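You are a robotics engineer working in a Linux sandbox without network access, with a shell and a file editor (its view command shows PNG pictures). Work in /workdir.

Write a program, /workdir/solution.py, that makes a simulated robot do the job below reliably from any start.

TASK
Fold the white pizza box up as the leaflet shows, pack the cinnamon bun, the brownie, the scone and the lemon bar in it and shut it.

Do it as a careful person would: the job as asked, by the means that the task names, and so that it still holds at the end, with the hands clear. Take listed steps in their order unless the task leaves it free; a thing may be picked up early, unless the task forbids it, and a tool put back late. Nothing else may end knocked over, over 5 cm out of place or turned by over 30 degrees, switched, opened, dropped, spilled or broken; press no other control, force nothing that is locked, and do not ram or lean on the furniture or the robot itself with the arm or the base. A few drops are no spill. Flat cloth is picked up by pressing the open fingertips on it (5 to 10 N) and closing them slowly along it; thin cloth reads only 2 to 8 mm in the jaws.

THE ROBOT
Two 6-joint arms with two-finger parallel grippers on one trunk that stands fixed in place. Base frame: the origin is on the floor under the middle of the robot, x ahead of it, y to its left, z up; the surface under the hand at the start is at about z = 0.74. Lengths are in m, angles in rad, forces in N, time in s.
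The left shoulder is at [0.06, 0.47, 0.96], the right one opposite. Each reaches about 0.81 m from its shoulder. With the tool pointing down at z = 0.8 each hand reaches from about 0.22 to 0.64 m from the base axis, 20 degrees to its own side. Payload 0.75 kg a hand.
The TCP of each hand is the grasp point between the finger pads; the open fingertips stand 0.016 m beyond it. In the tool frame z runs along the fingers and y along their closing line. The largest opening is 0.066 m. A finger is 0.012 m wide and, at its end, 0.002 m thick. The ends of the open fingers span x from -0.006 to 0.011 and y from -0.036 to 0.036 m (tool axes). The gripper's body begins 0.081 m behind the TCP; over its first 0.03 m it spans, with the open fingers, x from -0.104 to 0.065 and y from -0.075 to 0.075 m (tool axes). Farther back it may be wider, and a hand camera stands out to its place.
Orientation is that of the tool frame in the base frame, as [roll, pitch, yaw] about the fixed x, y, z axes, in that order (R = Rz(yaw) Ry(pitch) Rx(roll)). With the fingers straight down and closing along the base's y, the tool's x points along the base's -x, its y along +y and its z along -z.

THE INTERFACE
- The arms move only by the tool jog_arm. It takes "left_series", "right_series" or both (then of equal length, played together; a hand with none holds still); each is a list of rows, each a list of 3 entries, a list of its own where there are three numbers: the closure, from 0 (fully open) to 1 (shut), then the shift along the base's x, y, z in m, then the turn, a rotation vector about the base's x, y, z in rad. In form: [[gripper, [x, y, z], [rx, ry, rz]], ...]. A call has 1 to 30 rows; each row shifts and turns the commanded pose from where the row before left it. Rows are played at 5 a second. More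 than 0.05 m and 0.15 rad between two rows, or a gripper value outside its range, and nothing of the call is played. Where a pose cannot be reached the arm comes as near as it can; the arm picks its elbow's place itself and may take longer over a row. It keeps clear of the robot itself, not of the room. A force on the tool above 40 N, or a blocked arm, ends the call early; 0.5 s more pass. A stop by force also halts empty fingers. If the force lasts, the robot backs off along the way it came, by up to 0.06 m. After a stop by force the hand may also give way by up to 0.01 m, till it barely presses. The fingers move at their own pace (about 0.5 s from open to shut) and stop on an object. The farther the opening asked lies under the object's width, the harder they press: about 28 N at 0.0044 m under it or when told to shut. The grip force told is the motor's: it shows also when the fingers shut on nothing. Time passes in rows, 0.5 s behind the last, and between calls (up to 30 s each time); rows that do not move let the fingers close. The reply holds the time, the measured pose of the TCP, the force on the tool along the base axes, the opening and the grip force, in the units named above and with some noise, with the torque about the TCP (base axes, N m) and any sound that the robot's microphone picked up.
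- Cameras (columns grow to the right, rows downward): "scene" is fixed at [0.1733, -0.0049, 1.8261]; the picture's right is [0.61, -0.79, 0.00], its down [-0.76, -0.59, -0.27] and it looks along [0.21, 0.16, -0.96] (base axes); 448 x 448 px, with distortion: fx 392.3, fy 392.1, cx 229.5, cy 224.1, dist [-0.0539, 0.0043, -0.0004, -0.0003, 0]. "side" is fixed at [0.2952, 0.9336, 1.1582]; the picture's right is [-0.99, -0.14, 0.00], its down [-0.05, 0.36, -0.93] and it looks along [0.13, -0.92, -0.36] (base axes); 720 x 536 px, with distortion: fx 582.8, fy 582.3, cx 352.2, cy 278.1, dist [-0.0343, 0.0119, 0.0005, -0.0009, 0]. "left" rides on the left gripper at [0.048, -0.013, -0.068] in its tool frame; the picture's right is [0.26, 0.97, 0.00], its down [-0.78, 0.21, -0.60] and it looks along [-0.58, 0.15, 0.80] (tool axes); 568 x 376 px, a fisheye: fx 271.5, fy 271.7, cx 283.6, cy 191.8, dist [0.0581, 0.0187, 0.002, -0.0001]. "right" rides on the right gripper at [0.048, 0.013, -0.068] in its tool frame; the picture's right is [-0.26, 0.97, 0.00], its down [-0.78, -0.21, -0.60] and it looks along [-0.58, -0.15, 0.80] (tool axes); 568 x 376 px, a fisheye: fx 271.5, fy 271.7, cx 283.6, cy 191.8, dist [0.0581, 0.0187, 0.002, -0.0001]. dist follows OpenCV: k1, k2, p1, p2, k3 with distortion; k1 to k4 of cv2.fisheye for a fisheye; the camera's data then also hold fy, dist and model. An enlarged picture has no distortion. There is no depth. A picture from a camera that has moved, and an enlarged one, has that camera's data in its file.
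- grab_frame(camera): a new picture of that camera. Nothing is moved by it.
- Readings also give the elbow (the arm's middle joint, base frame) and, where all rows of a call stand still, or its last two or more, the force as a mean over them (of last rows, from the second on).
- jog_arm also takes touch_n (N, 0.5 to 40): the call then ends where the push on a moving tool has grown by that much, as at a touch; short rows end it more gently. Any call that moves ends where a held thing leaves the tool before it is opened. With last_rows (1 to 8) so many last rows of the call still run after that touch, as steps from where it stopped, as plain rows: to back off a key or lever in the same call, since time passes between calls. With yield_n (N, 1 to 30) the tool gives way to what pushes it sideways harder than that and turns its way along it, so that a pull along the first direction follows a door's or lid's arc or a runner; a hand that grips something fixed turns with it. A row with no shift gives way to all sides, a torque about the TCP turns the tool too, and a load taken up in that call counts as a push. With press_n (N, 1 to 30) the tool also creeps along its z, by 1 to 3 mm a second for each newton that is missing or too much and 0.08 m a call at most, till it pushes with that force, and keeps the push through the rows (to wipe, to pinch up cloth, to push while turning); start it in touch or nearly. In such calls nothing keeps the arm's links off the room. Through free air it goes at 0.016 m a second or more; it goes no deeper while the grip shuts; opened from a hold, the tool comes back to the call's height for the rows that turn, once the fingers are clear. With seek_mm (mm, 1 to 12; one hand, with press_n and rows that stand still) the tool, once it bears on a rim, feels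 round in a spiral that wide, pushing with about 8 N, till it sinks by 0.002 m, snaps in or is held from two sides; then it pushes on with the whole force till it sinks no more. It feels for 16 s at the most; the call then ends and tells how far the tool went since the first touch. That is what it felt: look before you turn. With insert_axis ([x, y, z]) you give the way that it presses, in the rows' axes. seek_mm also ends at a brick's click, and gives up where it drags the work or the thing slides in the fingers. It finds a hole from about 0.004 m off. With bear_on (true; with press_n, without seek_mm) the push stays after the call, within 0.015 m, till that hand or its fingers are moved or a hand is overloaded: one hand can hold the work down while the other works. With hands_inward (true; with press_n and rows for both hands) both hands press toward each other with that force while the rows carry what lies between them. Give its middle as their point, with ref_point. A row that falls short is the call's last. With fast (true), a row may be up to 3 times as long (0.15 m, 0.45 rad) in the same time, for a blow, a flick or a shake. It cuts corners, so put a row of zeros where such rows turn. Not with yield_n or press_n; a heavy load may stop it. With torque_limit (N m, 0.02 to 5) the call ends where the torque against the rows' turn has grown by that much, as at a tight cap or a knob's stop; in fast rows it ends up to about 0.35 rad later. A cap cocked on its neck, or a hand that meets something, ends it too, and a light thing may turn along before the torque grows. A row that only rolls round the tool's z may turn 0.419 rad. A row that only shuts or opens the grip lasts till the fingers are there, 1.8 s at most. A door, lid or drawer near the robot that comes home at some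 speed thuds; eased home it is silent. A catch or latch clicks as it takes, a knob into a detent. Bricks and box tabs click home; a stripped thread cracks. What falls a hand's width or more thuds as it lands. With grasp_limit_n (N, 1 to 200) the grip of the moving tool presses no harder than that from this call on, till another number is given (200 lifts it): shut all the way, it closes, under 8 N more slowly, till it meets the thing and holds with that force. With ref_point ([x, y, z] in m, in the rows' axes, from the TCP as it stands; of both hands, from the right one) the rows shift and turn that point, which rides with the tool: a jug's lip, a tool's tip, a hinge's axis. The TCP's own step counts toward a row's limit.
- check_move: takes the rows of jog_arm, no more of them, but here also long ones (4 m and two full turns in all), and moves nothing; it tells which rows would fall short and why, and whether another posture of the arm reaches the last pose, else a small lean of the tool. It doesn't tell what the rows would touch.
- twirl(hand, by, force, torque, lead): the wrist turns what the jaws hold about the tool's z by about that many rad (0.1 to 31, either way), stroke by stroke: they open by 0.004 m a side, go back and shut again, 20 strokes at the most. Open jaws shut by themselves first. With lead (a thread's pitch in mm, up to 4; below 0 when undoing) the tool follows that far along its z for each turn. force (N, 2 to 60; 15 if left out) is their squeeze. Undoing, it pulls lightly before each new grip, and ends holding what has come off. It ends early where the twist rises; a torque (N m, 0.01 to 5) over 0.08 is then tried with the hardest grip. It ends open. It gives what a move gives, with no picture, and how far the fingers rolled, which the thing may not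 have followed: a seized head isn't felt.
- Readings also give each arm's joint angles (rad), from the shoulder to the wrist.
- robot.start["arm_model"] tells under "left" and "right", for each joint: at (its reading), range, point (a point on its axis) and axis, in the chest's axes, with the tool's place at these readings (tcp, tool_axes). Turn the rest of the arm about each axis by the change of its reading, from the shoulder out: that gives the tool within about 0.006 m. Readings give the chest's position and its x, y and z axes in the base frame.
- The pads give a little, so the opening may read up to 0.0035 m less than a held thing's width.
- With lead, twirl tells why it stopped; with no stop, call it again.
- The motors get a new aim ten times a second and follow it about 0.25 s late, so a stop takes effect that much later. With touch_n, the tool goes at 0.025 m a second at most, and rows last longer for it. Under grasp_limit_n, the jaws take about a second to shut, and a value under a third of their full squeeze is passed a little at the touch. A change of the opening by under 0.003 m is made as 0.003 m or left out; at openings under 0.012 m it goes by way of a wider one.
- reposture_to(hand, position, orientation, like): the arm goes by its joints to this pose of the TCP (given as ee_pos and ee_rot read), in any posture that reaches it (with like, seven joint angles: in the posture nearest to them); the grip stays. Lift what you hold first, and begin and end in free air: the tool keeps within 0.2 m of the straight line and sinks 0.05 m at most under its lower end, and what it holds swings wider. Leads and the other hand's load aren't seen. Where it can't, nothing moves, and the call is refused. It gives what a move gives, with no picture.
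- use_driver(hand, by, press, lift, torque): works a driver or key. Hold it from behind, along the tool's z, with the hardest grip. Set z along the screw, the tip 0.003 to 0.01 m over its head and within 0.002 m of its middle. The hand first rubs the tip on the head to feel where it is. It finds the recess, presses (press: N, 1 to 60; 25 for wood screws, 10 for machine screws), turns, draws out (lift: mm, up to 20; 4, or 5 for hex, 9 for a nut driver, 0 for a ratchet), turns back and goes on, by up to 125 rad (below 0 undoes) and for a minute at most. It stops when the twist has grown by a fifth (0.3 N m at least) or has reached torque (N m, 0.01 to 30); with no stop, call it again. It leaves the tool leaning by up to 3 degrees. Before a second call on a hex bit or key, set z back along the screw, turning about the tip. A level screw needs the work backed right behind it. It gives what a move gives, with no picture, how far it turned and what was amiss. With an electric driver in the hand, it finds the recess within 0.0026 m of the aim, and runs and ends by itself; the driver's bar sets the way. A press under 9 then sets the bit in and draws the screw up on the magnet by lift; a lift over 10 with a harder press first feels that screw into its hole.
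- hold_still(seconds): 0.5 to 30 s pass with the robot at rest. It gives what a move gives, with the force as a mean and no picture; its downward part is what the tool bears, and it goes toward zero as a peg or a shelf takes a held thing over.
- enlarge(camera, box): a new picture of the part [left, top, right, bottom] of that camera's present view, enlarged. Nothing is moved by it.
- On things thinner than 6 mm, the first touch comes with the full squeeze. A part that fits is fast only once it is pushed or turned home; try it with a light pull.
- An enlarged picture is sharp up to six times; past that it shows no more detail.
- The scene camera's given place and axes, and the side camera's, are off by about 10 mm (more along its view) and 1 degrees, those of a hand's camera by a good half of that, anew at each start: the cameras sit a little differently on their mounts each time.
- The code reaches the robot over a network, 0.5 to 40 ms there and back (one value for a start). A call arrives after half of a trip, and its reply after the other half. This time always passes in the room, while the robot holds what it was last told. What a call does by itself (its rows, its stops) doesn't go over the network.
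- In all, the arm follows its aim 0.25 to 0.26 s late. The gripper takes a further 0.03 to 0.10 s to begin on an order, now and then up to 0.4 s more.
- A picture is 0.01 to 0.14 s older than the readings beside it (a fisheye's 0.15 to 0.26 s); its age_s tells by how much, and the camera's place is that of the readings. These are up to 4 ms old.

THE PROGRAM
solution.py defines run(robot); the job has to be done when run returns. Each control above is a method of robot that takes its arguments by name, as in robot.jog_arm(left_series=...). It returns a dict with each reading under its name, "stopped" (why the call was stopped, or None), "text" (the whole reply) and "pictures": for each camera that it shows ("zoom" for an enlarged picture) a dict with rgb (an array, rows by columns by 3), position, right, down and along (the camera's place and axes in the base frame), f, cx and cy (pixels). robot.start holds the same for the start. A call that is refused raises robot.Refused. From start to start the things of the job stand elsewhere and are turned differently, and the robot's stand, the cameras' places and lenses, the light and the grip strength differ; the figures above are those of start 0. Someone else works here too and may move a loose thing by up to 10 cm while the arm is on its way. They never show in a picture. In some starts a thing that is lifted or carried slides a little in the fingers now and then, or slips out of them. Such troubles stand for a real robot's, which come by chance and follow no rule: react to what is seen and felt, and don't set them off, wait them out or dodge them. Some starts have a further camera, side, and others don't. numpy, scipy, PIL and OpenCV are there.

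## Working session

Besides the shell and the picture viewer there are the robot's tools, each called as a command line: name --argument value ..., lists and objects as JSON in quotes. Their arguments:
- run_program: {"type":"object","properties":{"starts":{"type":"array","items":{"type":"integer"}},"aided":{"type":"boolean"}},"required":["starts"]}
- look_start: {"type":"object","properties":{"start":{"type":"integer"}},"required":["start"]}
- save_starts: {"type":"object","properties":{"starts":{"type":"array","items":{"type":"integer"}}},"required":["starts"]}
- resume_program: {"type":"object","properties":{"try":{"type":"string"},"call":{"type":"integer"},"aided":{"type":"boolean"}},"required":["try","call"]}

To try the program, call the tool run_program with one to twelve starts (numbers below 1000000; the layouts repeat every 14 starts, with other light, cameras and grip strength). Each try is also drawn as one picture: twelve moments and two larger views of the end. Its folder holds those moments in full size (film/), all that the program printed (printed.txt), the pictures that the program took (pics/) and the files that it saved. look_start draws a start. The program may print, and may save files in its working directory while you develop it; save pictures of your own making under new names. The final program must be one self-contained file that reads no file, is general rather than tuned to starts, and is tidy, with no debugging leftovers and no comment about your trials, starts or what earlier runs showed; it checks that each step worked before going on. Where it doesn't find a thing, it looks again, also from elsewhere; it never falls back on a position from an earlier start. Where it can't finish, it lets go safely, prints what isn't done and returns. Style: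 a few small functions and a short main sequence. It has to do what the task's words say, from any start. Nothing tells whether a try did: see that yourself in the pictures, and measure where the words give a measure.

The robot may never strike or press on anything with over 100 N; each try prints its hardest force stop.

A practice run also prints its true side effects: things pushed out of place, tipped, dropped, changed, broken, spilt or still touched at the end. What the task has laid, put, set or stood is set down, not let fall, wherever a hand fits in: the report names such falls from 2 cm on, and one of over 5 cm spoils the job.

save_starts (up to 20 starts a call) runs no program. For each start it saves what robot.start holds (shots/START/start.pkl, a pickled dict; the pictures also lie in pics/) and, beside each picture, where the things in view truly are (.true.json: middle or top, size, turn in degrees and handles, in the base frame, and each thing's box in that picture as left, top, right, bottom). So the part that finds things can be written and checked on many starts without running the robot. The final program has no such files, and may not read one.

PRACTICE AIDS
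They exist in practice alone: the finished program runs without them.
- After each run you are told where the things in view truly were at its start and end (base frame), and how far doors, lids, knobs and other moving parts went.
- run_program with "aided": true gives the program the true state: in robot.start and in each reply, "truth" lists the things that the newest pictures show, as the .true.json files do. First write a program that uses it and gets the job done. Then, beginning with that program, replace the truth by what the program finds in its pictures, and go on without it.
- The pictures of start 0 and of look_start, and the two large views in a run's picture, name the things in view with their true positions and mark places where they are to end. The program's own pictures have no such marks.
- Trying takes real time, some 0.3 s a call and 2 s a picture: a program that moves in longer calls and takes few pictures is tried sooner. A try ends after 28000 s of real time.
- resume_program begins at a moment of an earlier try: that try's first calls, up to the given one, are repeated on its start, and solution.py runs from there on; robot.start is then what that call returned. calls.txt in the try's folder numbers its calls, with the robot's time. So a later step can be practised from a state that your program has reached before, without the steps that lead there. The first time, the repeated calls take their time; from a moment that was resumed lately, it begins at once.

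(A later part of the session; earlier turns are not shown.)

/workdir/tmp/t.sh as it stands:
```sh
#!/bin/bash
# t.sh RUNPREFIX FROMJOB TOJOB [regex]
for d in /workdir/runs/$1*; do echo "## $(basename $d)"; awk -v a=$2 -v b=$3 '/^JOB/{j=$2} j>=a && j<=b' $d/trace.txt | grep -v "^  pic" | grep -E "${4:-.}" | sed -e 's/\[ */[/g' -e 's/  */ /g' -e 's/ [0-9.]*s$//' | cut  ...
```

run_program --starts '[38,66,61,54,55,58]' --aided true

```text
start 38: the program ran to its end; ended at 304 s after 275 calls; force stops 0; side effects: bun board was pushed out of place; picture: runs/069_start38/film.png
truly, at the start (base frame, m): white pizza box middle [0.37, -0.252, 0.741], turned 115.0 degrees; cinnamon bun middle [0.512, -0.048, 0.762], turned -34.0 degrees; white pizza box inside top [0.368, -0.252, 0.743], turned 115.0 degrees; brownie middle [0.44, 0.003, 0.761], turned -28.0 degrees; scone middle [0.49, 0.08, 0.763], turned -14.0 degrees; lemon bar middle [0.563, 0.03, 0.76], turned 51.0 degrees; white pizza box front wall middle [0.467, -0.206, 0.741], turned to -0.0 degrees (shut 90.0, open 0.0); white pizza box wall top middle [0.493, -0.194, 0.741], turned to -0.0 degrees (shut 90.0, open 0.0); white pizza box right side middle [0.326, -0.159, 0.741], turned to -0.0 degrees (shut 90.0, open 0.0); white pizza box right front ear middle [0.424, -0.114, 0.741], turned to -0.0 degrees (shut 90.0, open 0.0); white pizza box inner wall middle [0.519, -0.182, 0.741], turned to 0.0 degrees (shut 90.0, open 0.0); white pizza box left side middle [0.413, -0.344, 0.741], turned to -0.0 degrees (shut 90.0, open 0.0); white pizza box left front ear middle [0.51, -0.299, 0.741], turned to -0.0 degrees (shut 90.0, open 0.0); white pizza box back wall middle [0.272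, -0.297, 0.741], turned to -0.0 degrees (shut 90.0, open 0.0); white pizza box right back ear middle [0.23, -0.204, 0.741], turned to 0.0 degrees (shut 90.0, open 0.0); bun board middle [0.501, 0.016, 0.745], turned 146.0 degrees
truly, at the end (base frame, m): white pizza box middle [0.409, -0.099, 0.742], turned 109.0 degrees; cinnamon bun middle [0.605, 0.061, 0.762], turned -42.0 degrees; white pizza box inside top [0.407, -0.099, 0.743], turned 109.0 degrees; brownie middle [0.53, 0.112, 0.761], turned -32.0 degrees; scone middle [0.586, 0.185, 0.763], turned -18.0 degrees; lemon bar middle [0.655, 0.129, 0.76], turned 47.0 degrees; white pizza box left lid wing middle [0.237, -0.254, 0.742], turned to 0.0 degrees (shut 90.0, open 0.0); box leaflet middle [0.531, -0.487, 0.873], turned -137.0 degrees; white pizza box left back ear middle [0.341, -0.23, 0.742], turned to 0.1 degrees (shut 90.0, open 0.0); white pizza box lid flap middle [0.119, -0.198, 0.742], turned to 0.0 degrees (shut 90.0, open 0.0); white pizza box lid middle [0.211, -0.166, 0.742], turned to -0.0 degrees (shut 90.0, open 0.0); white pizza box back wall middle [0.307, -0.134, 0.742], turned to 0.0 degrees (shut 90.0, open 0.0); white pizza box left side middle [0.442, -0.196, 0.742], turned to 0.0 degrees (shut 90.0, open 0.0)
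truly, parts that move: white pizza box front wall turns from 90 (shut) to 0 (open) degrees: -0 at the start, -0 to 0.1 on the way, 0 at the end; white pizza box wall top turns from 90 (shut) to 0 (open) degrees: -0 at the start, -0 to 0.3 on the way, 0.3 at the end; white pizza box right side turns from 90 (shut) to 0 (open) degrees: -0 at the start, -0 to -0 on the way, 0 at the end; white pizza box right front ear turns from 90 (shut) to 0 (open) degrees: -0 at the start, -0 to -0 on the way, 0 at the end; white pizza box inner wall turns from 90 (shut) to 0 (open) degrees: 0 at the start, 0 to 0 on the way, -0 at the end; white pizza box left side turns from 90 (shut) to 0 (open) degrees: -0 at the start, -0 to 0.1 on the way, 0 at the end; white pizza box left front ear turns from 90 (shut) to 0 (open) degrees: -0 at the start, -0 to 0.1 on the way, 0 at the end; white pizza box back wall turns from 90 (shut) to 0 (open) degrees: -0 at the start, -0 to -0 on the way, 0 at the end
Could not slide the blank into reach yet.
Could not slide the blank into reach yet.
Could not slide the blank into reach yet.
Could not slide the blank into reach yet.
Not done: slide the blank into reach; calibrate the arms; place the blank; fold the near side wall; fold the far side wall; fold the far back ear; fold the near back ear; fold the far front ear; fold the near front ear; raise the front wall; roll the front wall over; raise the back wall; turn the far wing in; turn the near wing in; turn the flap in; crease the far wing; crease the near wing; stand the lid up; pack the cinnamon bun; pack the lemon bar; pack the brownie; pack the scone; shut the lid; put the board back

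start 66: the program ran to its end; ended at 271 s after 246 calls; force stops 0; side effects: bun board was pushed out of place; picture: runs/069_start66/film.png
truly, at the start (base frame, m): white pizza box middle [0.37, -0.252, 0.741], turned 115.0 degrees; cinnamon bun middle [0.512, -0.048, 0.762], turned -34.0 degrees; white pizza box inside top [0.368, -0.252, 0.743], turned 115.0 degrees; brownie middle [0.44, 0.003, 0.761], turned -28.0 degrees; scone middle [0.49, 0.08, 0.763], turned -14.0 degrees; lemon bar middle [0.563, 0.03, 0.76], turned 51.0 degrees; white pizza box back wall middle [0.272, -0.297, 0.741], turned to -0.0 degrees (shut 90.0, open 0.0); white pizza box right side middle [0.326, -0.159, 0.741], turned to -0.0 degrees (shut 90.0, open 0.0); white pizza box right back ear middle [0.23, -0.204, 0.741], turned to 0.0 degrees (shut 90.0, open 0.0); bun board middle [0.501, 0.016, 0.745], turned 146.0 degrees; white pizza box left side middle [0.413, -0.344, 0.741], turned to -0.0 degrees (shut 90.0, open 0.0); white pizza box left back ear middle [0.316, -0.389, 0.741], turned to 0.0 degrees (shut 90.0, open 0.0); white pizza box front wall middle [0.467, -0.206, 0.741], turned to -0.0 degrees (shut 90.0, open 0.0); white pizza box right front ear middle [0.424, -0.114, 0.741], turned to -0.0 degrees (shut 90.0, open 0.0); white pizza box lid middle [0.18, -0.34, 0.741], turned to 0.0 degrees (shut 90.0, open 0.0); white pizza box wall top middle [0.493, -0.194, 0.741], turned to -0.0 degrees (shut 90.0, open 0.0)
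truly, at the end (base frame, m): white pizza box middle [0.398, -0.129, 0.742], turned 88.0 degrees; cinnamon bun middle [0.57, 0.066, 0.762], turned -7.0 degrees; white pizza box inside top [0.396, -0.129, 0.743], turned 88.0 degrees; brownie middle [0.483, 0.079, 0.761], turned 0.0 degrees; scone middle [0.492, 0.17, 0.763], turned 14.0 degrees; lemon bar middle [0.581, 0.158, 0.76], turned 78.0 degrees; box leaflet middle [0.531, -0.487, 0.873], turned -137.0 degrees; white pizza box left back ear middle [0.288, -0.228, 0.742], turned to 0.0 degrees (shut 90.0, open 0.0); white pizza box left lid wing middle [0.183, -0.214, 0.742], turned to 0.0 degrees (shut 90.0, open 0.0); white pizza box left side middle [0.395, -0.231, 0.742], turned to 0.1 degrees (shut 90.0, open 0.0); white pizza box back wall middle [0.29, -0.126, 0.742], turned to 0.0 degrees (shut 90.0, open 0.0); white pizza box lid middle [0.188, -0.123, 0.742], turned to -0.0 degrees (shut 90.0, open 0.0)
truly, parts that move: white pizza box back wall turns from 90 (shut) to 0 (open) degrees: -0 at the start, -0 to -0 on the way, 0 at the end; white pizza box right side turns from 90 (shut) to 0 (open) degrees: -0 at the start, -0 to -0 on the way, 0 at the end; white pizza box right back ear turns from 90 (shut) to 0 (open) degrees: 0 at the start, 0 to 0 on the way, 0 at the end; white pizza box left side turns from 90 (shut) to 0 (open) degrees: -0 at the start, -0 to 0.1 on the way, 0.1 at the end; white pizza box left back ear turns from 90 (shut) to 0 (open) degrees: 0 at the start, 0 to 0 on the way, 0 at the end; white pizza box front wall turns from 90 (shut) to 0 (open) degrees: -0 at the start, -0 to -0 on the way, 0 at the end; white pizza box right front ear turns from 90 (shut) to 0 (open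) degrees: -0 at the start, -0 to 0.5 on the way, 0 at the end; white pizza box lid turns from 90 (shut) to 0 (open) degrees: 0 at the start, 0 to 0 on the way, -0 at the end
Could not slide the blank into reach yet.
Could not slide the blank into reach yet.
Could not slide the blank into reach yet.
Could not slide the blank into reach yet.
Not done: slide the blank into reach; calibrate the arms; place the blank; fold the near side wall; fold the far side wall; fold the far back ear; fold the near back ear; fold the far front ear; fold the near front ear; raise the front wall; roll the front wall over; raise the back wall; turn the far wing in; turn the near wing in; turn the flap in; crease the far wing; crease the near wing; stand the lid up; pack the cinnamon bun; pack the lemon bar; pack the brownie; pack the scone; shut the lid; put the board back

start 61: the program ran to its end; ended at 972 s after 488 calls; force stops 0; side effects: none; picture: runs/069_start61/film.png
truly, at the start (base frame, m): white pizza box middle [0.471, -0.064, 0.741], turned -162.0 degrees; cinnamon bun middle [0.458, 0.333, 0.762], turned 99.0 degrees; white pizza box inside top [0.471, -0.066, 0.743], turned -162.0 degrees; brownie middle [0.47, 0.245, 0.761], turned 105.0 degrees; scone middle [0.379, 0.229, 0.763], turned 119.0 degrees; lemon bar middle [0.366, 0.317, 0.76], turned -176.0 degrees; bun board middle [0.419, 0.281, 0.745], turned -81.0 degrees; white pizza box right front ear middle [0.34, 0.006, 0.741], turned to -0.0 degrees (shut 90.0, open 0.0); white pizza box right side middle [0.374, -0.096, 0.741], turned to -0.0 degrees (shut 90.0, open 0.0); white pizza box front wall middle [0.437, 0.038, 0.741], turned to -0.0 degrees (shut 90.0, open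 0.0); white pizza box wall top middle [0.428, 0.065, 0.741], turned to -0.0 degrees (shut 90.0, open 0.0); white pizza box inner wall middle [0.419, 0.092, 0.741], turned to 0.0 degrees (shut 90.0, open 0.0); white pizza box right back ear middle [0.408, -0.198, 0.741], turned to 0.0 degrees (shut 90.0, open 0.0); towel middle [0.618, 0.485, 0.756], its own corners [[0.672, 0.586, 0.745], [0.535, 0.564, 0.742], [0.542, 0.367, 0.743], [0.694, 0.416, 0.741]], 26% lying open; white pizza box back wall middle [0.505, -0.166, 0.741], turned to -0.0 degrees (shut 90.0, open 0.0); white pizza box left front ear middle [0.534, 0.07, 0.741], turned to -0.0 degrees (shut 90.0, open 0.0)
truly, at the end (base frame, m): white pizza box middle [0.377, 0.017, 0.741], turned 179.0 degrees; cinnamon bun middle [0.352, -0.03, 0.755], turned 27.0 degrees; white pizza box inside top [0.377, 0.015, 0.743], turned 179.0 degrees; brownie middle [0.345, 0.042, 0.754], turned 1.0 degrees; scone middle [0.406, 0.041, 0.757], turned 75.0 degrees; lemon bar middle [0.41, -0.022, 0.753], turned 89.0 degrees; bun board middle [0.419, 0.281, 0.745], turned -81.0 degrees
truly, parts that move: white pizza box right front ear turns from 90 (shut) to 0 (open) degrees: -0 at the start, -55.4 to 155 on the way, 89.6 at the end; white pizza box right side turns from 90 (shut) to 0 (open) degrees: -0 at the start, -0 to 153.8 on the way, 89.6 at the end; white pizza box front wall turns from 90 (shut) to 0 (open) degrees: -0 at the start, -0 to 91.5 on the way, 89.5 at the end; white pizza box wall top turns from 90 (shut) to 0 (open) degrees: -0 at the start, -0.1 to 97.1 on the way, 85 at the end; white pizza box inner wall turns from 90 (shut) to 0 (open) degrees: 0 at the start, 0 to 110.3 on the way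, 95.5 at the end; white pizza box right back ear turns from 90 (shut) to 0 (open) degrees: 0 at the start, -55.3 to 153.2 on the way, 89.7 at the end; white pizza box back wall turns from 90 (shut) to 0 (open) degrees: -0 at the start, -2 to 90.5 on the way, 87.7 at the end; white pizza box left front ear turns from 90 (shut) to 0 (open) degrees: -0 at the start, -37.8 to 156 on the way, 89.6 at the end
The box is folded, packed and shut.

start 54: the program ran to its end; ended at 653 s after 380 calls; force stops 3, the hardest at 62 N; side effects: none; picture: runs/069_start54/film.png
truly, at the start (base frame, m): white pizza box middle [0.332, -0.161, 0.741], turned 153.0 degrees; cinnamon bun middle [0.471, 0.129, 0.762], turned -150.0 degrees; white pizza box inside top [0.331, -0.163, 0.743], turned 153.0 degrees; brownie middle [0.549, 0.171, 0.761], turned -144.0 degrees; scone middle [0.596, 0.092, 0.763], turned -130.0 degrees; lemon bar middle [0.518, 0.049, 0.76], turned -65.0 degrees; white pizza box front wall middle [0.38, -0.065, 0.741], turned to -0.0 degrees (shut 90.0, open 0.0); white pizza box right side middle [0.241, -0.115, 0.741], turned to -0.0 degrees (shut 90.0, open 0.0); white pizza box wall top middle [0.393, -0.04, 0.741], turned to -0.0 degrees (shut 90.0, open 0.0); white pizza box right front ear middle [0.289, -0.019, 0.741], turned to -0.0 degrees (shut 90.0, open 0.0); white pizza box left side middle [0.423, -0.207, 0.741], turned to -0.0 degrees (shut 90.0, open 0.0); white pizza box inner wall middle [0.406, -0.014, 0.741], turned to 0.0 degrees (shut 90.0, open 0.0); white pizza box left front ear middle [0.471, -0.112, 0.741], turned to -0.0 degrees (shut 90.0, open 0.0); white pizza box back wall middle [0.283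, -0.257, 0.741], turned to -0.0 degrees (shut 90.0, open 0.0); white pizza box right back ear middle [0.192, -0.21, 0.741], turned to 0.0 degrees (shut 90.0, open 0.0); white pizza box left back ear middle [0.374, -0.302, 0.741], turned to 0.0 degrees (shut 90.0, open 0.0)
truly, at the end (base frame, m): white pizza box middle [0.288, 0.264, 0.065], turned 80.0 degrees; cinnamon bun middle [0.472, 0.13, 0.762], turned -149.0 degrees; white pizza box inside top [0.289, 0.264, 0.063], turned 80.0 degrees; brownie middle [0.55, 0.174, 0.761], turned -143.0 degrees; scone middle [0.598, 0.095, 0.763], turned -129.0 degrees; lemon bar middle [0.521, 0.05, 0.76], turned -64.0 degrees
truly, parts that move: white pizza box front wall turns from 90 (shut) to 0 (open) degrees: -0 at the start, -0 to 91.3 on the way, 86.9 at the end; white pizza box right side turns from 90 (shut) to 0 (open) degrees: -0 at the start, -0 to 154.6 on the way, 87.8 at the end; white pizza box wall top turns from 90 (shut) to 0 (open) degrees: -0 at the start, -0.3 to 97.3 on the way, 78 at the end; white pizza box right front ear turns from 90 (shut) to 0 (open) degrees: -0 at the start, -58.2 to 158 on the way, 89.3 at the end; white pizza box left side turns from 90 (shut) to 0 (open) degrees: -0 at the start, -0 to 152.7 on the way, 88 at the end; white pizza box inner wall turns from 90 (shut) to 0 (open) degrees: 0 at the start, 0 to 61.5 on the way, 49.3 at the end; white pizza box left front ear turns from 90 (shut) to 0 (open) degrees: -0 at the start, -50.4 to 155.4 on the way, 89.3 at the end; white pizza box back wall turns from 90 (shut) to 0 (open) degrees: -0 at the start, -2.2 to 10.5 on the way, 2.2 at the end
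Could not roll the front wall over: the left hand cannot reach [368. -38. 751.].
Could not roll the front wall over: stopped in row 16 (right hand): the force on the tool passed its limit at 62 N (the readings are from after the stop); the commanded pose is now the measured one.
Could not roll the front wall over: stopped in row 16 (right hand): the force on the tool passed its limit at 48 N (the readings are from after the stop); the commanded pose is now the measured one.
Could not roll the front wall over: stopped in row 16 (right hand): the force on the tool passed its limit at 48 N (the readings are from after the stop); the commanded pose is now the measured one.
Not done: roll the front wall over; raise the back wall; turn the far wing in; turn the near wing in; turn the flap in; crease the far wing; crease the near wing; stand the lid up; pack the cinnamon bun; pack the lemon bar; pack the brownie; pack the scone; shut the lid; put the board back

start 55: the program ran to its end; ended at 925 s after 475 calls; force stops 0; side effects: none; picture: runs/069_start55/film.png
truly, at the start (base frame, m): white pizza box middle [0.459, 0.002, 0.741], turned -176.0 degrees; cinnamon bun middle [0.468, 0.335, 0.762], turned 66.0 degrees; white pizza box inside top [0.459, 0.001, 0.743], turned -176.0 degrees; brownie middle [0.431, 0.254, 0.761], turned 72.0 degrees; scone middle [0.346, 0.289, 0.763], turned 86.0 degrees; lemon bar middle [0.382, 0.371, 0.76], turned 151.0 degrees; white pizza box right side middle [0.357, -0.005, 0.741], turned to -0.0 degrees (shut 90.0, open 0.0); white pizza box right front ear middle [0.35, 0.103, 0.741], turned to -0.0 degrees (shut 90.0, open 0.0); white pizza box right back ear middle [0.364, -0.111, 0.741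], turned to 0.0 degrees (shut 90.0, open 0.0); white pizza box front wall middle [0.451, 0.109, 0.741], turned to -0.0 degrees (shut 90.0, open 0.0); bun board middle [0.407, 0.312, 0.745], turned -114.0 degrees; white pizza box wall top middle [0.449, 0.138, 0.741], turned to -0.0 degrees (shut 90.0, open 0.0); white pizza box inner wall middle [0.447, 0.167, 0.741], turned to 0.0 degrees (shut 90.0, open 0.0); white pizza box back wall middle [0.466, -0.105, 0.741], turned to -0.0 degrees (shut 90.0, open 0.0); towel middle [0.568, 0.585, 0.756], its own corners [[0.622, 0.686, 0.745], [0.485, 0.664, 0.742], [0.492, 0.467, 0.743], [0.644, 0.516, 0.741]], 26% lying open; white pizza box right lid wing middle [0.382, -0.216, 0.741], turned to 0.0 degrees (shut 90.0, open 0.0)
truly, at the end (base frame, m): white pizza box middle [0.378, 0.022, 0.741], turned 180.0 degrees; cinnamon bun middle [0.348, -0.023, 0.755], turned -9.0 degrees; white pizza box inside top [0.378, 0.021, 0.743], turned 180.0 degrees; brownie middle [0.346, 0.048, 0.754], turned 2.0 degrees; scone middle [0.407, 0.045, 0.757], turned 29.0 degrees; lemon bar middle [0.41, -0.02, 0.753], turned 91.0 degrees; bun board middle [0.407, 0.312, 0.745], turned -114.0 degrees
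truly, parts that move: white pizza box right side turns from 90 (shut) to 0 (open) degrees: -0 at the start, -0 to 152.8 on the way, 89.6 at the end; white pizza box right front ear turns from 90 (shut) to 0 (open) degrees: -0 at the start, -52 to 155.5 on the way, 89.6 at the end; white pizza box right back ear turns from 90 (shut) to 0 (open) degrees: 0 at the start, -51.9 to 153.1 on the way, 89.6 at the end; white pizza box front wall turns from 90 (shut) to 0 (open) degrees: -0 at the start, -0.1 to 90.7 on the way, 89.5 at the end; white pizza box wall top turns from 90 (shut) to 0 (open) degrees: -0 at the start, -0.1 to 97.7 on the way, 83.5 at the end; white pizza box inner wall turns from 90 (shut) to 0 (open) degrees: 0 at the start, 0 to 110.1 on the way, 96.9 at the end; white pizza box back wall turns from 90 (shut) to 0 (open) degrees: -0 at the start, -1.8 to 90.5 on the way, 87.7 at the end; white pizza box right lid wing turns from 90 (shut) to 0 (open) degrees: 0 at the start, 0 to 155.8 on the way, 91.8 at the end
The box is folded, packed and shut.

start 58: the program ran to its end; ended at 995 s after 508 calls; force stops 0; side effects: none; picture: runs/069_start58/film.png
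truly, at the start (base frame, m): white pizza box middle [0.418, -0.05, 0.741], turned 150.0 degrees; cinnamon bun middle [0.378, 0.405, 0.762], turned 90.0 degrees; white pizza box inside top [0.417, -0.051, 0.743], turned 150.0 degrees; brownie middle [0.376, 0.316, 0.761], turned 96.0 degrees; scone middle [0.284, 0.315, 0.763], turned 110.0 degrees; lemon bar middle [0.285, 0.404, 0.76], turned 175.0 degrees; white pizza box right side middle [0.329, 0.002, 0.741], turned to -0.0 degrees (shut 90.0, open 0.0); bun board middle [0.331, 0.36, 0.745], turned -90.0 degrees; white pizza box right back ear middle [0.275, -0.09, 0.741], turned to 0.0 degrees (shut 90.0, open 0.0); white pizza box right front ear middle [0.384, 0.094, 0.741], turned to -0.0 degrees (shut 90.0, open 0.0); towel middle [0.518, 0.535, 0.756], its own corners [[0.572, 0.636, 0.745], [0.435, 0.614, 0.742], [0.442, 0.417, 0.743], [0.594, 0.466, 0.741]], 26% lying open; white pizza box back wall middle [0.363, -0.143, 0.741], turned to -0.0 degrees (shut 90.0, open 0.0); white pizza box front wall middle [0.472, 0.043, 0.741], turned to -0.0 degrees (shut 90.0, open 0.0); white pizza box wall top middle [0.486, 0.067, 0.741], turned to -0.0 degrees (shut 90.0, open 0.0); white pizza box right lid wing middle [0.231, -0.187, 0.741], turned to 0.0 degrees (shut 90.0, open 0.0); white pizza box inner wall middle [0.501, 0.092, 0.741], turned to 0.0 degrees (shut 90.0, open 0.0)
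truly, at the end (base frame, m): white pizza box middle [0.387, 0.019, 0.741], turned 180.0 degrees; cinnamon bun middle [0.36, -0.027, 0.755], turned 14.0 degrees; white pizza box inside top [0.387, 0.017, 0.743], turned 180.0 degrees; brownie middle [0.354, 0.04, 0.754], turned 2.0 degrees; scone middle [0.416, 0.041, 0.757], turned 54.0 degrees; lemon bar middle [0.419, -0.024, 0.753], turned 89.0 degrees; bun board middle [0.331, 0.36, 0.745], turned -90.0 degrees; towel middle [0.518, 0.535, 0.756], its own corners [[0.572, 0.636, 0.745], [0.435, 0.614, 0.742], [0.442, 0.417, 0.743], [0.594, 0.466, 0.741]], 26% lying open
truly, parts that move: white pizza box right side turns from 90 (shut) to 0 (open) degrees: -0 at the start, -0 to 152.7 on the way, 89.6 at the end; white pizza box right back ear turns from 90 (shut) to 0 (open) degrees: 0 at the start, -51.6 to 155.5 on the way, 89.7 at the end; white pizza box right front ear turns from 90 (shut) to 0 (open) degrees: -0 at the start, -51.7 to 158 on the way, 89.6 at the end; white pizza box back wall turns from 90 (shut) to 0 (open) degrees: -0 at the start, -2 to 90.5 on the way, 87.7 at the end; white pizza box front wall turns from 90 (shut) to 0 (open) degrees: -0 at the start, -0 to 91.2 on the way, 89.6 at the end; white pizza box wall top turns from 90 (shut) to 0 (open) degrees: -0 at the start, -0.2 to 97.2 on the way, 83 at the end; white pizza box right lid wing turns from 90 (shut) to 0 (open) degrees: 0 at the start, 0 to 157.9 on the way, 93.1 at the end; white pizza box inner wall turns from 90 (shut) to 0 (open) degrees: 0 at the start, 0 to 110.7 on the way, 97.4 at the end
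The box is folded, packed and shut.
```

```bash
cd /workdir; tmp/t.sh 069_start38 1 2 'JOB|food|L[0-9]|!!|push_board|>>' | cut -c1-170 | head -50; tmp/t.sh 069_start66 1 2 'JOB|food|L[0-9]|!!|push_board|feel|>>' | cut -c1-170 | head -60
```

```text
## 069_start38
JOB 1 slide the blank into reach call 4
 L3 [365.7 -258.8 -65.1] moved [-0. -0.1 -0. ] mis 0.01 err [-4.3 -6.8 -0.1]
 food brownie 0.85 [435. -5. 750.] 60 err [-5. -8.] yaw -28.0 tilt 0
 food cinnamon bun 0.89 [507.5 -55.5 750. ] 0 err [-4.5 -7.5] yaw -34.0 tilt 0
 food lemon bar 0.75 [560. 22.5 750. ] 50 err [-3. -7.5] yaw 51.0 tilt 0
 food brownie 0.88 [435.5 -4.5 750. ] 60 err [-4.5 -7.5] yaw -28.0 tilt 0
 food scone 0.79 [480.5 72. 750. ] 0 err [-9.5 -8. ] yaw -14.0 tilt 0
c11 13s push_board:973 | r e[-1 1 2] F[-2 5 0] o66.0
c12 14s push_board:974 | r e[0 -1 0] F[1 -1 -2] o66.0
c14 16s push_board:977 | r e[-1 1 3] F[0 0 3] o66.0
c15 18s push_board:978 | r e[0 1 2] F[-3 5 -2] o66.0
c18 21s push_board:977 | r e[-1 3 2] F[0 -1 2] o66.0
c19 22s push_board:978 | r e[2 2 1] F[-3 7 -2] o66.0
c21 24s push_board:977 | r e[1 1 2] F[-1 1 3] o66.0
c22 26s push_board:978 | r e[1 5 8] F[-4 10 -6] o66.0
c27 30s push_board:977 | r e[3 1 1] F[0 3 2] o66.0
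c28 31s push_board:978 | r e[2 3 8] F[-4 10 -5] o66.0
c32 35s push_board:977 | r e[-1 3 5] F[-1 1 2] o66.0
c33 36s push_board:978 | r e[2 4 9] F[-5 11 -4] o66.0
c34 37s push_board:979 | r e[-1 0 1] F[4 -10 4] o66.0
c35 38s push_board:980 | r e[-2 2 3] F[2 -4 3] o66.0
 L6 [367.4 -256.7 -65.1] moved [1.7 2.2 0. ] mis 0.01 err [-3.6 -6.7 -0.1]
 food brownie 0.87 [517.5 95. 750. ] 55 err [-5.5 -9. ] yaw -36.0 tilt 0
 food cinnamon bun 0.84 [588.5 38.5 750. ] 0 err [-5.5 -7.5] yaw -46.0 tilt 0
 food lemon bar 0.77 [645.5 103. 750. ] 40 err [-3.5 -8. ] yaw 42.0 tilt 0
 food brownie 0.86 [518. 94. 750.] 55 err [-5. -10.] yaw -36.0 tilt 0
 food scone 0.83 [579.5 164.5 750. ] 0 err [-5.5 -7.5] yaw -22.0 tilt 0
 L9 [367.3 -257. -65.2] moved [-0.1 -0.3 -0. ] mis 0.02 err [-3.7 -7. -0.2]
 L10 [406.1 -145.9 -63.8] moved [6.1 -29.9 1.3] mis 0.35 err [-4.9 3.1 2.2]
 L12 [406.9 -156.8 -65.8] moved [-3.1 -0.8 -0.7] mis 0.01 err [-4.1 -7.8 0.2]
 L13 [407.1 -156.8 -65.8] moved [0.1 -0. -0. ] mis 0.02 err [-3.9 -7.8 0.2]
 L14 [407.3 -122.7 -67.4] moved [7.3 -6.7 -1.6] mis 0.02 err [-3.7 -7.7 -0.4]
 L15 [407.4 -122.7 -67.4] moved [0.1 -0. -0. ] mis 0.02 err [-3.6 -7.7 -0.4]
 L16 [404.9 -119.5 -68.4] moved [4.9 -3.5 -1. ] mis 0.01 err [-3.1 -7.5 -0.4]
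 L17 [404.9 -119.5 -68.4] moved [-0. 0. -0.] mis 0.01 err [-3.1 -7.5 -0.4]
 L18 [404.8 -118.9 -68.6] moved [4.8 -2.9 -0.1] mis 0.01 err [-4.2 -6.9 -0.6]
 L19 [405. -118.8 -68.6] moved [0.2 0.1 -0. ] mis 0.02 err [-4. -6.8 -0.6]
 L20 [405.2 -118.6 -68.7] moved [5.2 -2.6 -0.2] mis 0.01 err [-3.8 -7.6 -0.7]
 L21 [405.2 -118.6 -68.7] moved [0. 0. 0.] mis 0.01 err [-3.8 -7.6 -0.7]
 L22 [405.1 -117.6 -69. ] moved [5.1 -1.6 -0.3] mis 0.02 err [-2.9 -7.6 0. ]
 L23 [404.8 -117.6 -68.9] moved [-0.2 0. 0. ] mis 0.02 err [-3.2 -7.6 0.1]
 L24 [404.5 -117.1 -69.1] moved [4.5 -1.1 -0.2] mis 0.01 err [-3.5 -7.1 -0.1]
 !! not yet
 L25 [404.5 -117.1 -69.2] moved [-0.1 0.1 -0. ] mis 0.01 err [-3.5 -7.1 -0.2]
 food brownie 0.86 [522.5 100. 750. ] 55 err [-3.5 -9. ] yaw -33.0 tilt 0
 food cinnamon bun 0.87 [595. 48. 750.] 0 err [-5. -7.] yaw -43.0 tilt 0
 food lemon bar 0.76 [647.5 114. 750. ] 45 err [-3.5 -9. ] yaw 45.0 tilt 0
 food brownie 0.87 [521.5 99. 750. ] 55 err [-4.5 -10. ] yaw -33.0 tilt 0
 food scone 0.91 [578.5 172.5 750. ] 0 err [-5.5 -7.5] yaw -19.0 tilt 0
## 069_start66
JOB 1 slide the blank into reach call 4
 L3 [374.6 -250.9 -65.7] moved [-0.3 0.1 -0.1] mis 0.01 err [4.6 1.1 -0.7]
 food brownie 0.88 [447.5 2.5 750. ] 60 err [7.5 -0.5] yaw -28.0 tilt 0
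 food cinnamon bun 0.85 [517. -48. 750.] 0 err [5. 0.] yaw -34.0 tilt 0
 food lemon bar 0.88 [571. 28.5 750. ] 50 err [8. -1.5] yaw 51.0 tilt 0
 food brownie 0.92 [446.5 3. 750. ] 60 err [6.5 0. ] yaw -28.0 tilt 0
 food scone 0.96 [497.5 79.5 750. ] 0 err [7.5 -0.5] yaw -14.0 tilt 0
 L6 [374.7 -251. -65.6] moved [0.1 -0.1 0.1] mis 0.01 err [4.7 1. -0.6]
c14 14s feel:913 | r e[1 -7 -1] F[-5 5 -28] o46.0
c15 15s feel:913 | r e[1 -7 0] F[-3 7 -28] o46.0
c17 17s feel:913 | r e[6 -3 0] F[-4 2 -26] o46.2
c19 19s feel:913 | r e[7 -3 1] F[-3 1 -22] o46.0
c21 22s feel:913 | r e[6 -4 -1] F[-2 0 -20] o46.2
c23 24s feel:913 | r e[6 -3 0] F[-3 0 -22] o46.2
 L7 [420.1 -125.9 -76.5] moved [-7.9 -29.9 -10.8] mis 0.34 err [5.1 15.1 2.5]
 L9 [421.2 -140.5 -79.8] moved [-1.8 0.5 0.9] mis 0.03 err [6.2 0.5 -0.8]
 L10 [421.1 -140.5 -79.7] moved [-0.1 0. 0.1] mis 0.02 err [6.1 0.5 -0.7]
c32 33s feel:913 | r e[3 -5 0] F[-3 3 -24] o45.8
c34 35s feel:913 | r e[5 0 1] F[-4 3 -18] o46.2
 L11 [430.5 -114.3 -85.6] moved [2.5 -18.3 -5.9] mis 0.02 err [6.5 -0.3 -0.6]
 L12 [430.3 -114.1 -85.5] moved [-0.2 0.3 0.2] mis 0.02 err [6.3 -0.1 -0.5]
c41 43s feel:913 | r e[4 -4 -1] F[-4 4 -22] o46.0
c42 44s feel:913 | r e[4 -4 0] F[-4 6 -24] o46.0
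 L13 [432.8 -102.8 -88.1] moved [4.8 -6.8 -2.5] mis 0.02 err [6.8 0.2 -1.1]
 L14 [433.2 -102.8 -88.1] moved [0.4 0.1 0. ] mis 0.02 err [7.2 0.2 -1.1]
c49 51s feel:913 | r e[3 -5 1] F[-3 3 -23] o45.8
 L15 [434. -100.5 -89. ] moved [6. -4.5 -0.9] mis 0.02 err [7. -0.5 -1. ]
 L16 [433.8 -100.4 -88.9] moved [-0.2 0.1 0.1] mis 0.02 err [6.8 -0.4 -0.9]
c56 58s feel:913 | r e[2 -5 0] F[-5 4 -23] o46.0
 L17 [433.3 -99.3 -89.4] moved [5.3 -3.3 -0.4] mis 0.02 err [6.3 -0.3 -0.4]
 L18 [433.2 -99.3 -89.3] moved [-0.1 -0. 0. ] mis 0.02 err [6.2 -0.3 -0.3]
c63 65s feel:913 | r e[3 -4 0] F[-6 5 -23] o46.0
 L19 [433.9 -98.4 -89.7] moved [5.9 -2.4 -0.3] mis 0.02 err [6.9 -0.4 -0.7]
 L20 [433.9 -98.1 -89.7] moved [-0. 0.3 -0. ] mis 0.02 err [6.9 -0.1 -0.7]
c70 73s feel:913 | r e[4 -5 0] F[-5 5 -24] o45.8
 L21 [434.2 -98. -89.8] moved [6.2 -2. -0.1] mis 0.02 err [7.2 -0. -0.8]
 !! not yet
 L22 [434.2 -98.4 -90. ] moved [-0. -0.4 -0.2] mis 0.01 err [7.2 -0.4 -1. ]
 food brownie 0.89 [492.5 77.5 750. ] 85 err [9.5 -1.5] yaw 0.0 tilt 0
 food cinnamon bun 0.92 [578.5 64.5 750. ] 0 err [8.5 -1.5] yaw -7.0 tilt 0
 food lemon bar 0.87 [589. 156. 750.] 80 err [8. -2.] yaw 78.0 tilt 0
 food brownie 0.95 [491.5 78. 750. ] 0 err [8.5 -1. ] yaw 0.0 tilt 0
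 food scone 0.98 [500.5 169.5 750. ] 0 err [8.5 -0.5] yaw 14.0 tilt 0
 L25 [434.1 -98.4 -89.8] moved [-0.1 0. 0.1] mis 0.02 err [7.1 -0.4 -0.8]
c83 88s feel:913 | r e[4 -5 0] F[-6 6 -21] o46.0
c85 90s feel:913 | r e[-1 0 0] F[1 1 -3] o45.8
 L26 [408.5 -125.2 -91.4] moved [8.5 6.8 -1.4] mis 0.02 err [6.5 0.8 -0.4]
 L27 [408.1 -125.2 -91.3] moved [-0.4 -0. 0.1] mis 0.02 err [6.1 0.8 -0.3]
c92 98s feel:913 | r e[3 -4 0] F[-5 4 -23] o46.0
 L28 [406.1 -127.1 -91.4] moved [6.1 4.9 -0. ] mis 0.02 err [6.1 0.9 -0.4]
 L29 [406.1 -127.7 -91.5] moved [-0. -0.6 -0.1] mis 0.02 err [6.1 0.3 -0.5]
c99 105s feel:913 | r e[4 -4 0] F[-6 5 -24] o46.0
 L30 [405.9 -127.4 -91.6] moved [5.9 4.6 -0.2] mis 0.02 err [6.9 0.6 -0.6]
 L31 [405.7 -127.3 -91.6] moved [-0.1 0. -0. ] mis 0.02 err [6.7 0.7 -0.6]
c106 113s feel:913 | r e[4 -5 0] F[-7 7 -25] o46.0
 L32 [405.6 -127.9 -91.6] moved [5.6 4.1 -0. ] mis 0.02 err [6.6 0.1 -0.6]
 L33 [405.3 -128. -91.7] moved [-0.3 -0.1 -0.1] mis 0.02 err [6.3 -0. -0.7]
c113 121s feel:913 | r e[5 -5 0] F[-6 5 -25] o46.0
 L34 [405.7 -127.6 -91.7] moved [5.7 4.4 -0.1] mis 0.02 err [6.7 0.4 -0.7]
```

```bash
cd /workdir && tmp/t.sh 069_start54 1 12 'JOB|L[0-9]+ .*(NS|FS|front|E=)|!!|>>' | cut -c1-190 | tail -32; tmp/t.sh 069_start54 11 12 | cut -c1-190 | head -50
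```

```text
JOB 4 fold the near side wall call 124
 L41 [396.8 -147.8 1.1] moved [2.4 -1.9 -0.4] mis 0.03 err [0.8 1.2 0.1] NS=78/90 NFE=-28/? NBE=-20/-30
JOB 5 fold the far side wall call 141
 L42 [396.4 -147.9 1.1] moved [-0.4 -0.1 0. ] mis 0.06 err [0.4 1.1 0.1] NS=78/90 NBE=-20/-30
 L43 [384.4 -144.8 3.4] moved [8.4 -0.8 -1.6] mis 0.05 err [0.4 1.2 0.4] NS=78/90 NBE=-20/-30
 L44 [384.4 -145.4 3.6] moved [0. -0.6 0.2] mis 0.10 err [0.4 0.6 0.6] NS=78/90 NBE=-20/-30
 L45 [381.8 -145.2 3.3] moved [-2.6 0.2 -0.3] mis 0.08 err [0.8 -0.2 0.3] NS=78/90 NBE=-20/-30
 L46 [382. -146.8 2.9] moved [0.2 -1.6 -0.4] mis 0.02 err [1. 1.2 -0.1] NS=78/90 NBE=-20/-30 FS=89/? FFE=-23/? FBE=-23/-23
JOB 6 fold the far back ear call 168
 L47 [381.7 -147. 2.9] moved [-0.3 -0.2 -0. ] mis 0.03 err [0.7 1. -0.1] NS=78/90
 L48 [382.7 -147.9 2.9] moved [1.1 -1. 0. ] mis 0.02 err [0.7 1.1 -0.1] NS=78/90 NBE=-20/-30 FS=86/? FBE=92/92
JOB 7 fold the near back ear call 184
 L49 [382.5 -147.9 2.9] moved [-0.2 -0. 0. ] mis 0.03 err [0.5 1.1 -0.1] NS=78/90 NBE=-20/-30
 L50 [385.3 -151.5 2.6] moved [2.8 -3.5 -0.3] mis 0.01 err [0.3 0.5 -0.4] NS=85/87 NBE=91/91
JOB 8 fold the far front ear call 200
 L58 [386.4 -105.1 3.3] moved [2.4 0.8 0. ] mis 0.01 err [0.4 0.9 0.3] FS=86/? FFE=92/?
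JOB 9 fold the near front ear call 239
 L66 [385.7 -103.7 2.7] moved [1.7 1.5 0.1] mis 0.01 err [0.7 0.3 -0.3] NS=88/89 NFE=92/?
JOB 10 raise the front wall call 276
 L74 [385.8 -105.3 0.2] moved [1.8 -0.8 -2.2] mis 0.01 err [0.8 0.7 0.2] front=9/12
 L75 [385.5 -104.9 0.6] moved [-0.3 0.4 0.4] mis 0.01 err [0.5 1.1 -0.4] front=52/50
JOB 11 roll the front wall over call 314
 >> stopped in row 1 (left hand): the held thing left the tool; the commanded pose is now the measured one
 !! Failed('the left hand cannot reach [368. -38. 751.]')
 >> stopped in row 22 (left hand): the held thing left the tool; the commanded pose is now the measured one
 >> stopped in row 16 (right hand): the force on the tool passed its limit at 62 N (the readings are from after the stop); the commanded pose is now the measured one
 !! Failed('stopped in row 16 (right hand): the force on the tool passed its limit at 62 N (the readings are from after the stop); the commanded pose is now the measured 
 >> stopped in row 16 (right hand): the force on the tool passed its limit at 48 N (the readings are from after the stop); the commanded pose is now the measured one
 !! Failed('stopped in row 16 (right hand): the force on the tool passed its limit at 48 N (the readings are from after the stop); the commanded pose is now the measured 
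 >> heard: thud
 >> stopped in row 16 (right hand): the force on the tool passed its limit at 48 N (the readings are from after the stop); the commanded pose is now the measured one
 !! Failed('stopped in row 16 (right hand): the force on the tool passed its limit at 48 N (the readings are from after the stop); the commanded pose is now the measured 
## 069_start54
JOB 11 roll the front wall over call 314
c315 548s roll_front:1176 | r e[-3 -3 1] F[8 8 -29] o45.2
c316 550s roll_front:1177 | l e[1 0 0] F[4 -4 -2] o49.9
c317 554s roll_front:1178 | l e[1 4 -5] F[4 -9 -5] o60.4
c318 560s roll_front:1180 | l e[1 4 -6] F[4 -7 -3] o60.4 | r e[-2 -2 0] F[6 7 -28] o45.1
c319 561s roll_front:1182 | l e[1 3 -3] F[-5 6 0] o49.7
c320 562s roll_front:1183 | l e[1 3 -3] F[-4 6 1] o49.7 | r e[-2 -2 0] F[6 6 -29] o45.1
c321 564s roll_front:1182 | l e[1 -2 -1] F[2 -3 -6] o43.3
c322 565s roll_front:1183 | l e[1 -2 -2] F[2 -3 -4] o43.3 | r e[-1 -2 1] F[6 6 -29] o45.1
c323 566s roll_front:1182 | l e[2 0 2] F[3 -7 -11] o37.1
c324 568s roll_front:1183 | l e[3 0 2] F[4 -5 -10] o37.1 | r e[-1 -2 1] F[6 6 -28] o45.1
c325 571s roll_front:1184 | r e[-3 0 1] F[-4 -3 3] o45.5
c326 572s roll_front:1185 | l e[2 -1 8] F[4 -6 -14] o32.8
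 L76 [388. -103.6 0.4] moved [2.5 1.3 -0.2] mis 0.09 err [2. 1.4 -0.6] rim=90/72
c328 574s roll_front:1188 | l e[-2 -1 16] F[-1 3 -1] o28.0
 >> stopped in row 1 (left hand): the held thing left the tool; the commanded pose is now the measured one
c329 576s roll_front:1188 | l e[-2 -1 16] F[-1 4 0] o28.1 | r e[-4 -2 1] F[1 1 0] o45.5
c330 577s roll_front:1188 | l e[-1 2 -2] F[6 -10 -3] o28.3 | r e[-4 -3 0] F[-2 0 1] o45.5
 !! Failed('the left hand cannot reach [368. -38. 751.]')
c331 579s let_go:1537 | r e[1 0 2] F[0 -1 2] o59.5
c332 582s let_go:1538 | r e[-4 -2 1] F[-3 0 -1] o59.5
c333 582s reposture:579 | r e[-3 -1 -3] F[1 2 0] o59.5
c334 585s let_go:1537 | l e[-2 2 -3] F[-1 4 2] o43.2
c335 590s let_go:1538 | l e[6 -4 2] F[1 0 1] o41.3
 >> stopped in row 22 (left hand): the held thing left the tool; the commanded pose is now the measured one
c336 592s let_go:1538 | l e[6 -4 2] F[0 0 1] o41.3 | r e[1 1 1] F[1 0 -1] o59.5
c337 592s let_go:1538 | l e[1 -2 1] F[-3 3 -3] o41.6 | r e[0 0 0] F[-1 0 -3] o59.5
c338 593s reposture:579 | l e[0 -1 -1] F[0 1 -1] o41.6
 L77 [407.4 -123.4 10.4] moved [19.4 -19.9 10. ] mis 0.51 err [228.4 -558.4 79.4] rim=90/85 inner=55/60 back=0/8
 L79 [518.2 26.2 -49.5] moved [-19.8 19.8 -10. ] mis 0.49 err [339.2 -408.8 19.5] rim=90/85 inner=55/60 back=0/8
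c342 599s roll_front:1176 | r e[-20 -32 -1] F[1 0 -6] o46.7
 >> stopped in row 16 (right hand): the force on the tool passed its limit at 62 N (the readings are from after the stop); the commanded pose is now the measured one
c343 600s roll_front:1176 | l e[0 -1 0] F[1 0 0] o41.6 | r e[-20 -32 0] F[-2 0 2] o43.6
 !! Failed('stopped in row 16 (right hand): the force on the tool passed its limit at 62 N (the readings are from after the stop); the commanded pose is now the measured 
c344 603s let_go:1537 | r e[2 -1 2] F[-1 -1 3] o58.0
c345 605s let_go:1538 | r e[1 -2 1] F[-3 -1 -2] o58.0
c346 606s reposture:579 | r e[-1 -1 -1] F[0 1 -2] o58.0
c347 608s let_go:1537 | l e[1 0 -2] F[2 0 4] o56.2
c348 609s let_go:1538 | l e[-1 1 1] F[-1 2 -4] o55.9
c349 610s reposture:579 | l e[-1 0 -1] F[1 1 -1] o55.8
 L80 [407.4 -123.4 10.4] moved [19.4 -19.9 10. ] mis 0.51 err [230.4 -566.4 79.4] rim=90/78 inner=55/49
 L82 [518.2 26.2 -49.5] moved [-19.8 19.8 -10. ] mis 0.49 err [342.2 -416.8 19.5] rim=90/78 inner=55/49
c353 616s roll_front:1176 | r e[-18 -36 -1] F[3 2 -7] o45.2
 >> stopped in row 16 (right hand): the force on the tool passed its limit at 48 N (the readings are from after the stop); the commanded pose is now the measured one
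c354 617s roll_front:1176 | l e[-1 0 0] F[0 -1 1] o55.8 | r e[-16 -35 -1] F[-1 0 0] o42.2
 !! Failed('stopped in row 16 (right hand): the force on the tool passed its limit at 48 N (the readings are from after the stop); the commanded pose is now the measured 
c355 620s let_go:1537 | r e[1 -1 1] F[1 0 4] o56.6
c356 622s let_go:1538 | r e[-3 -1 -2] F[-2 -1 -1] o56.6
c357 623s reposture:579 | r e[-3 -1 -5] F[1 2 2] o56.6
```

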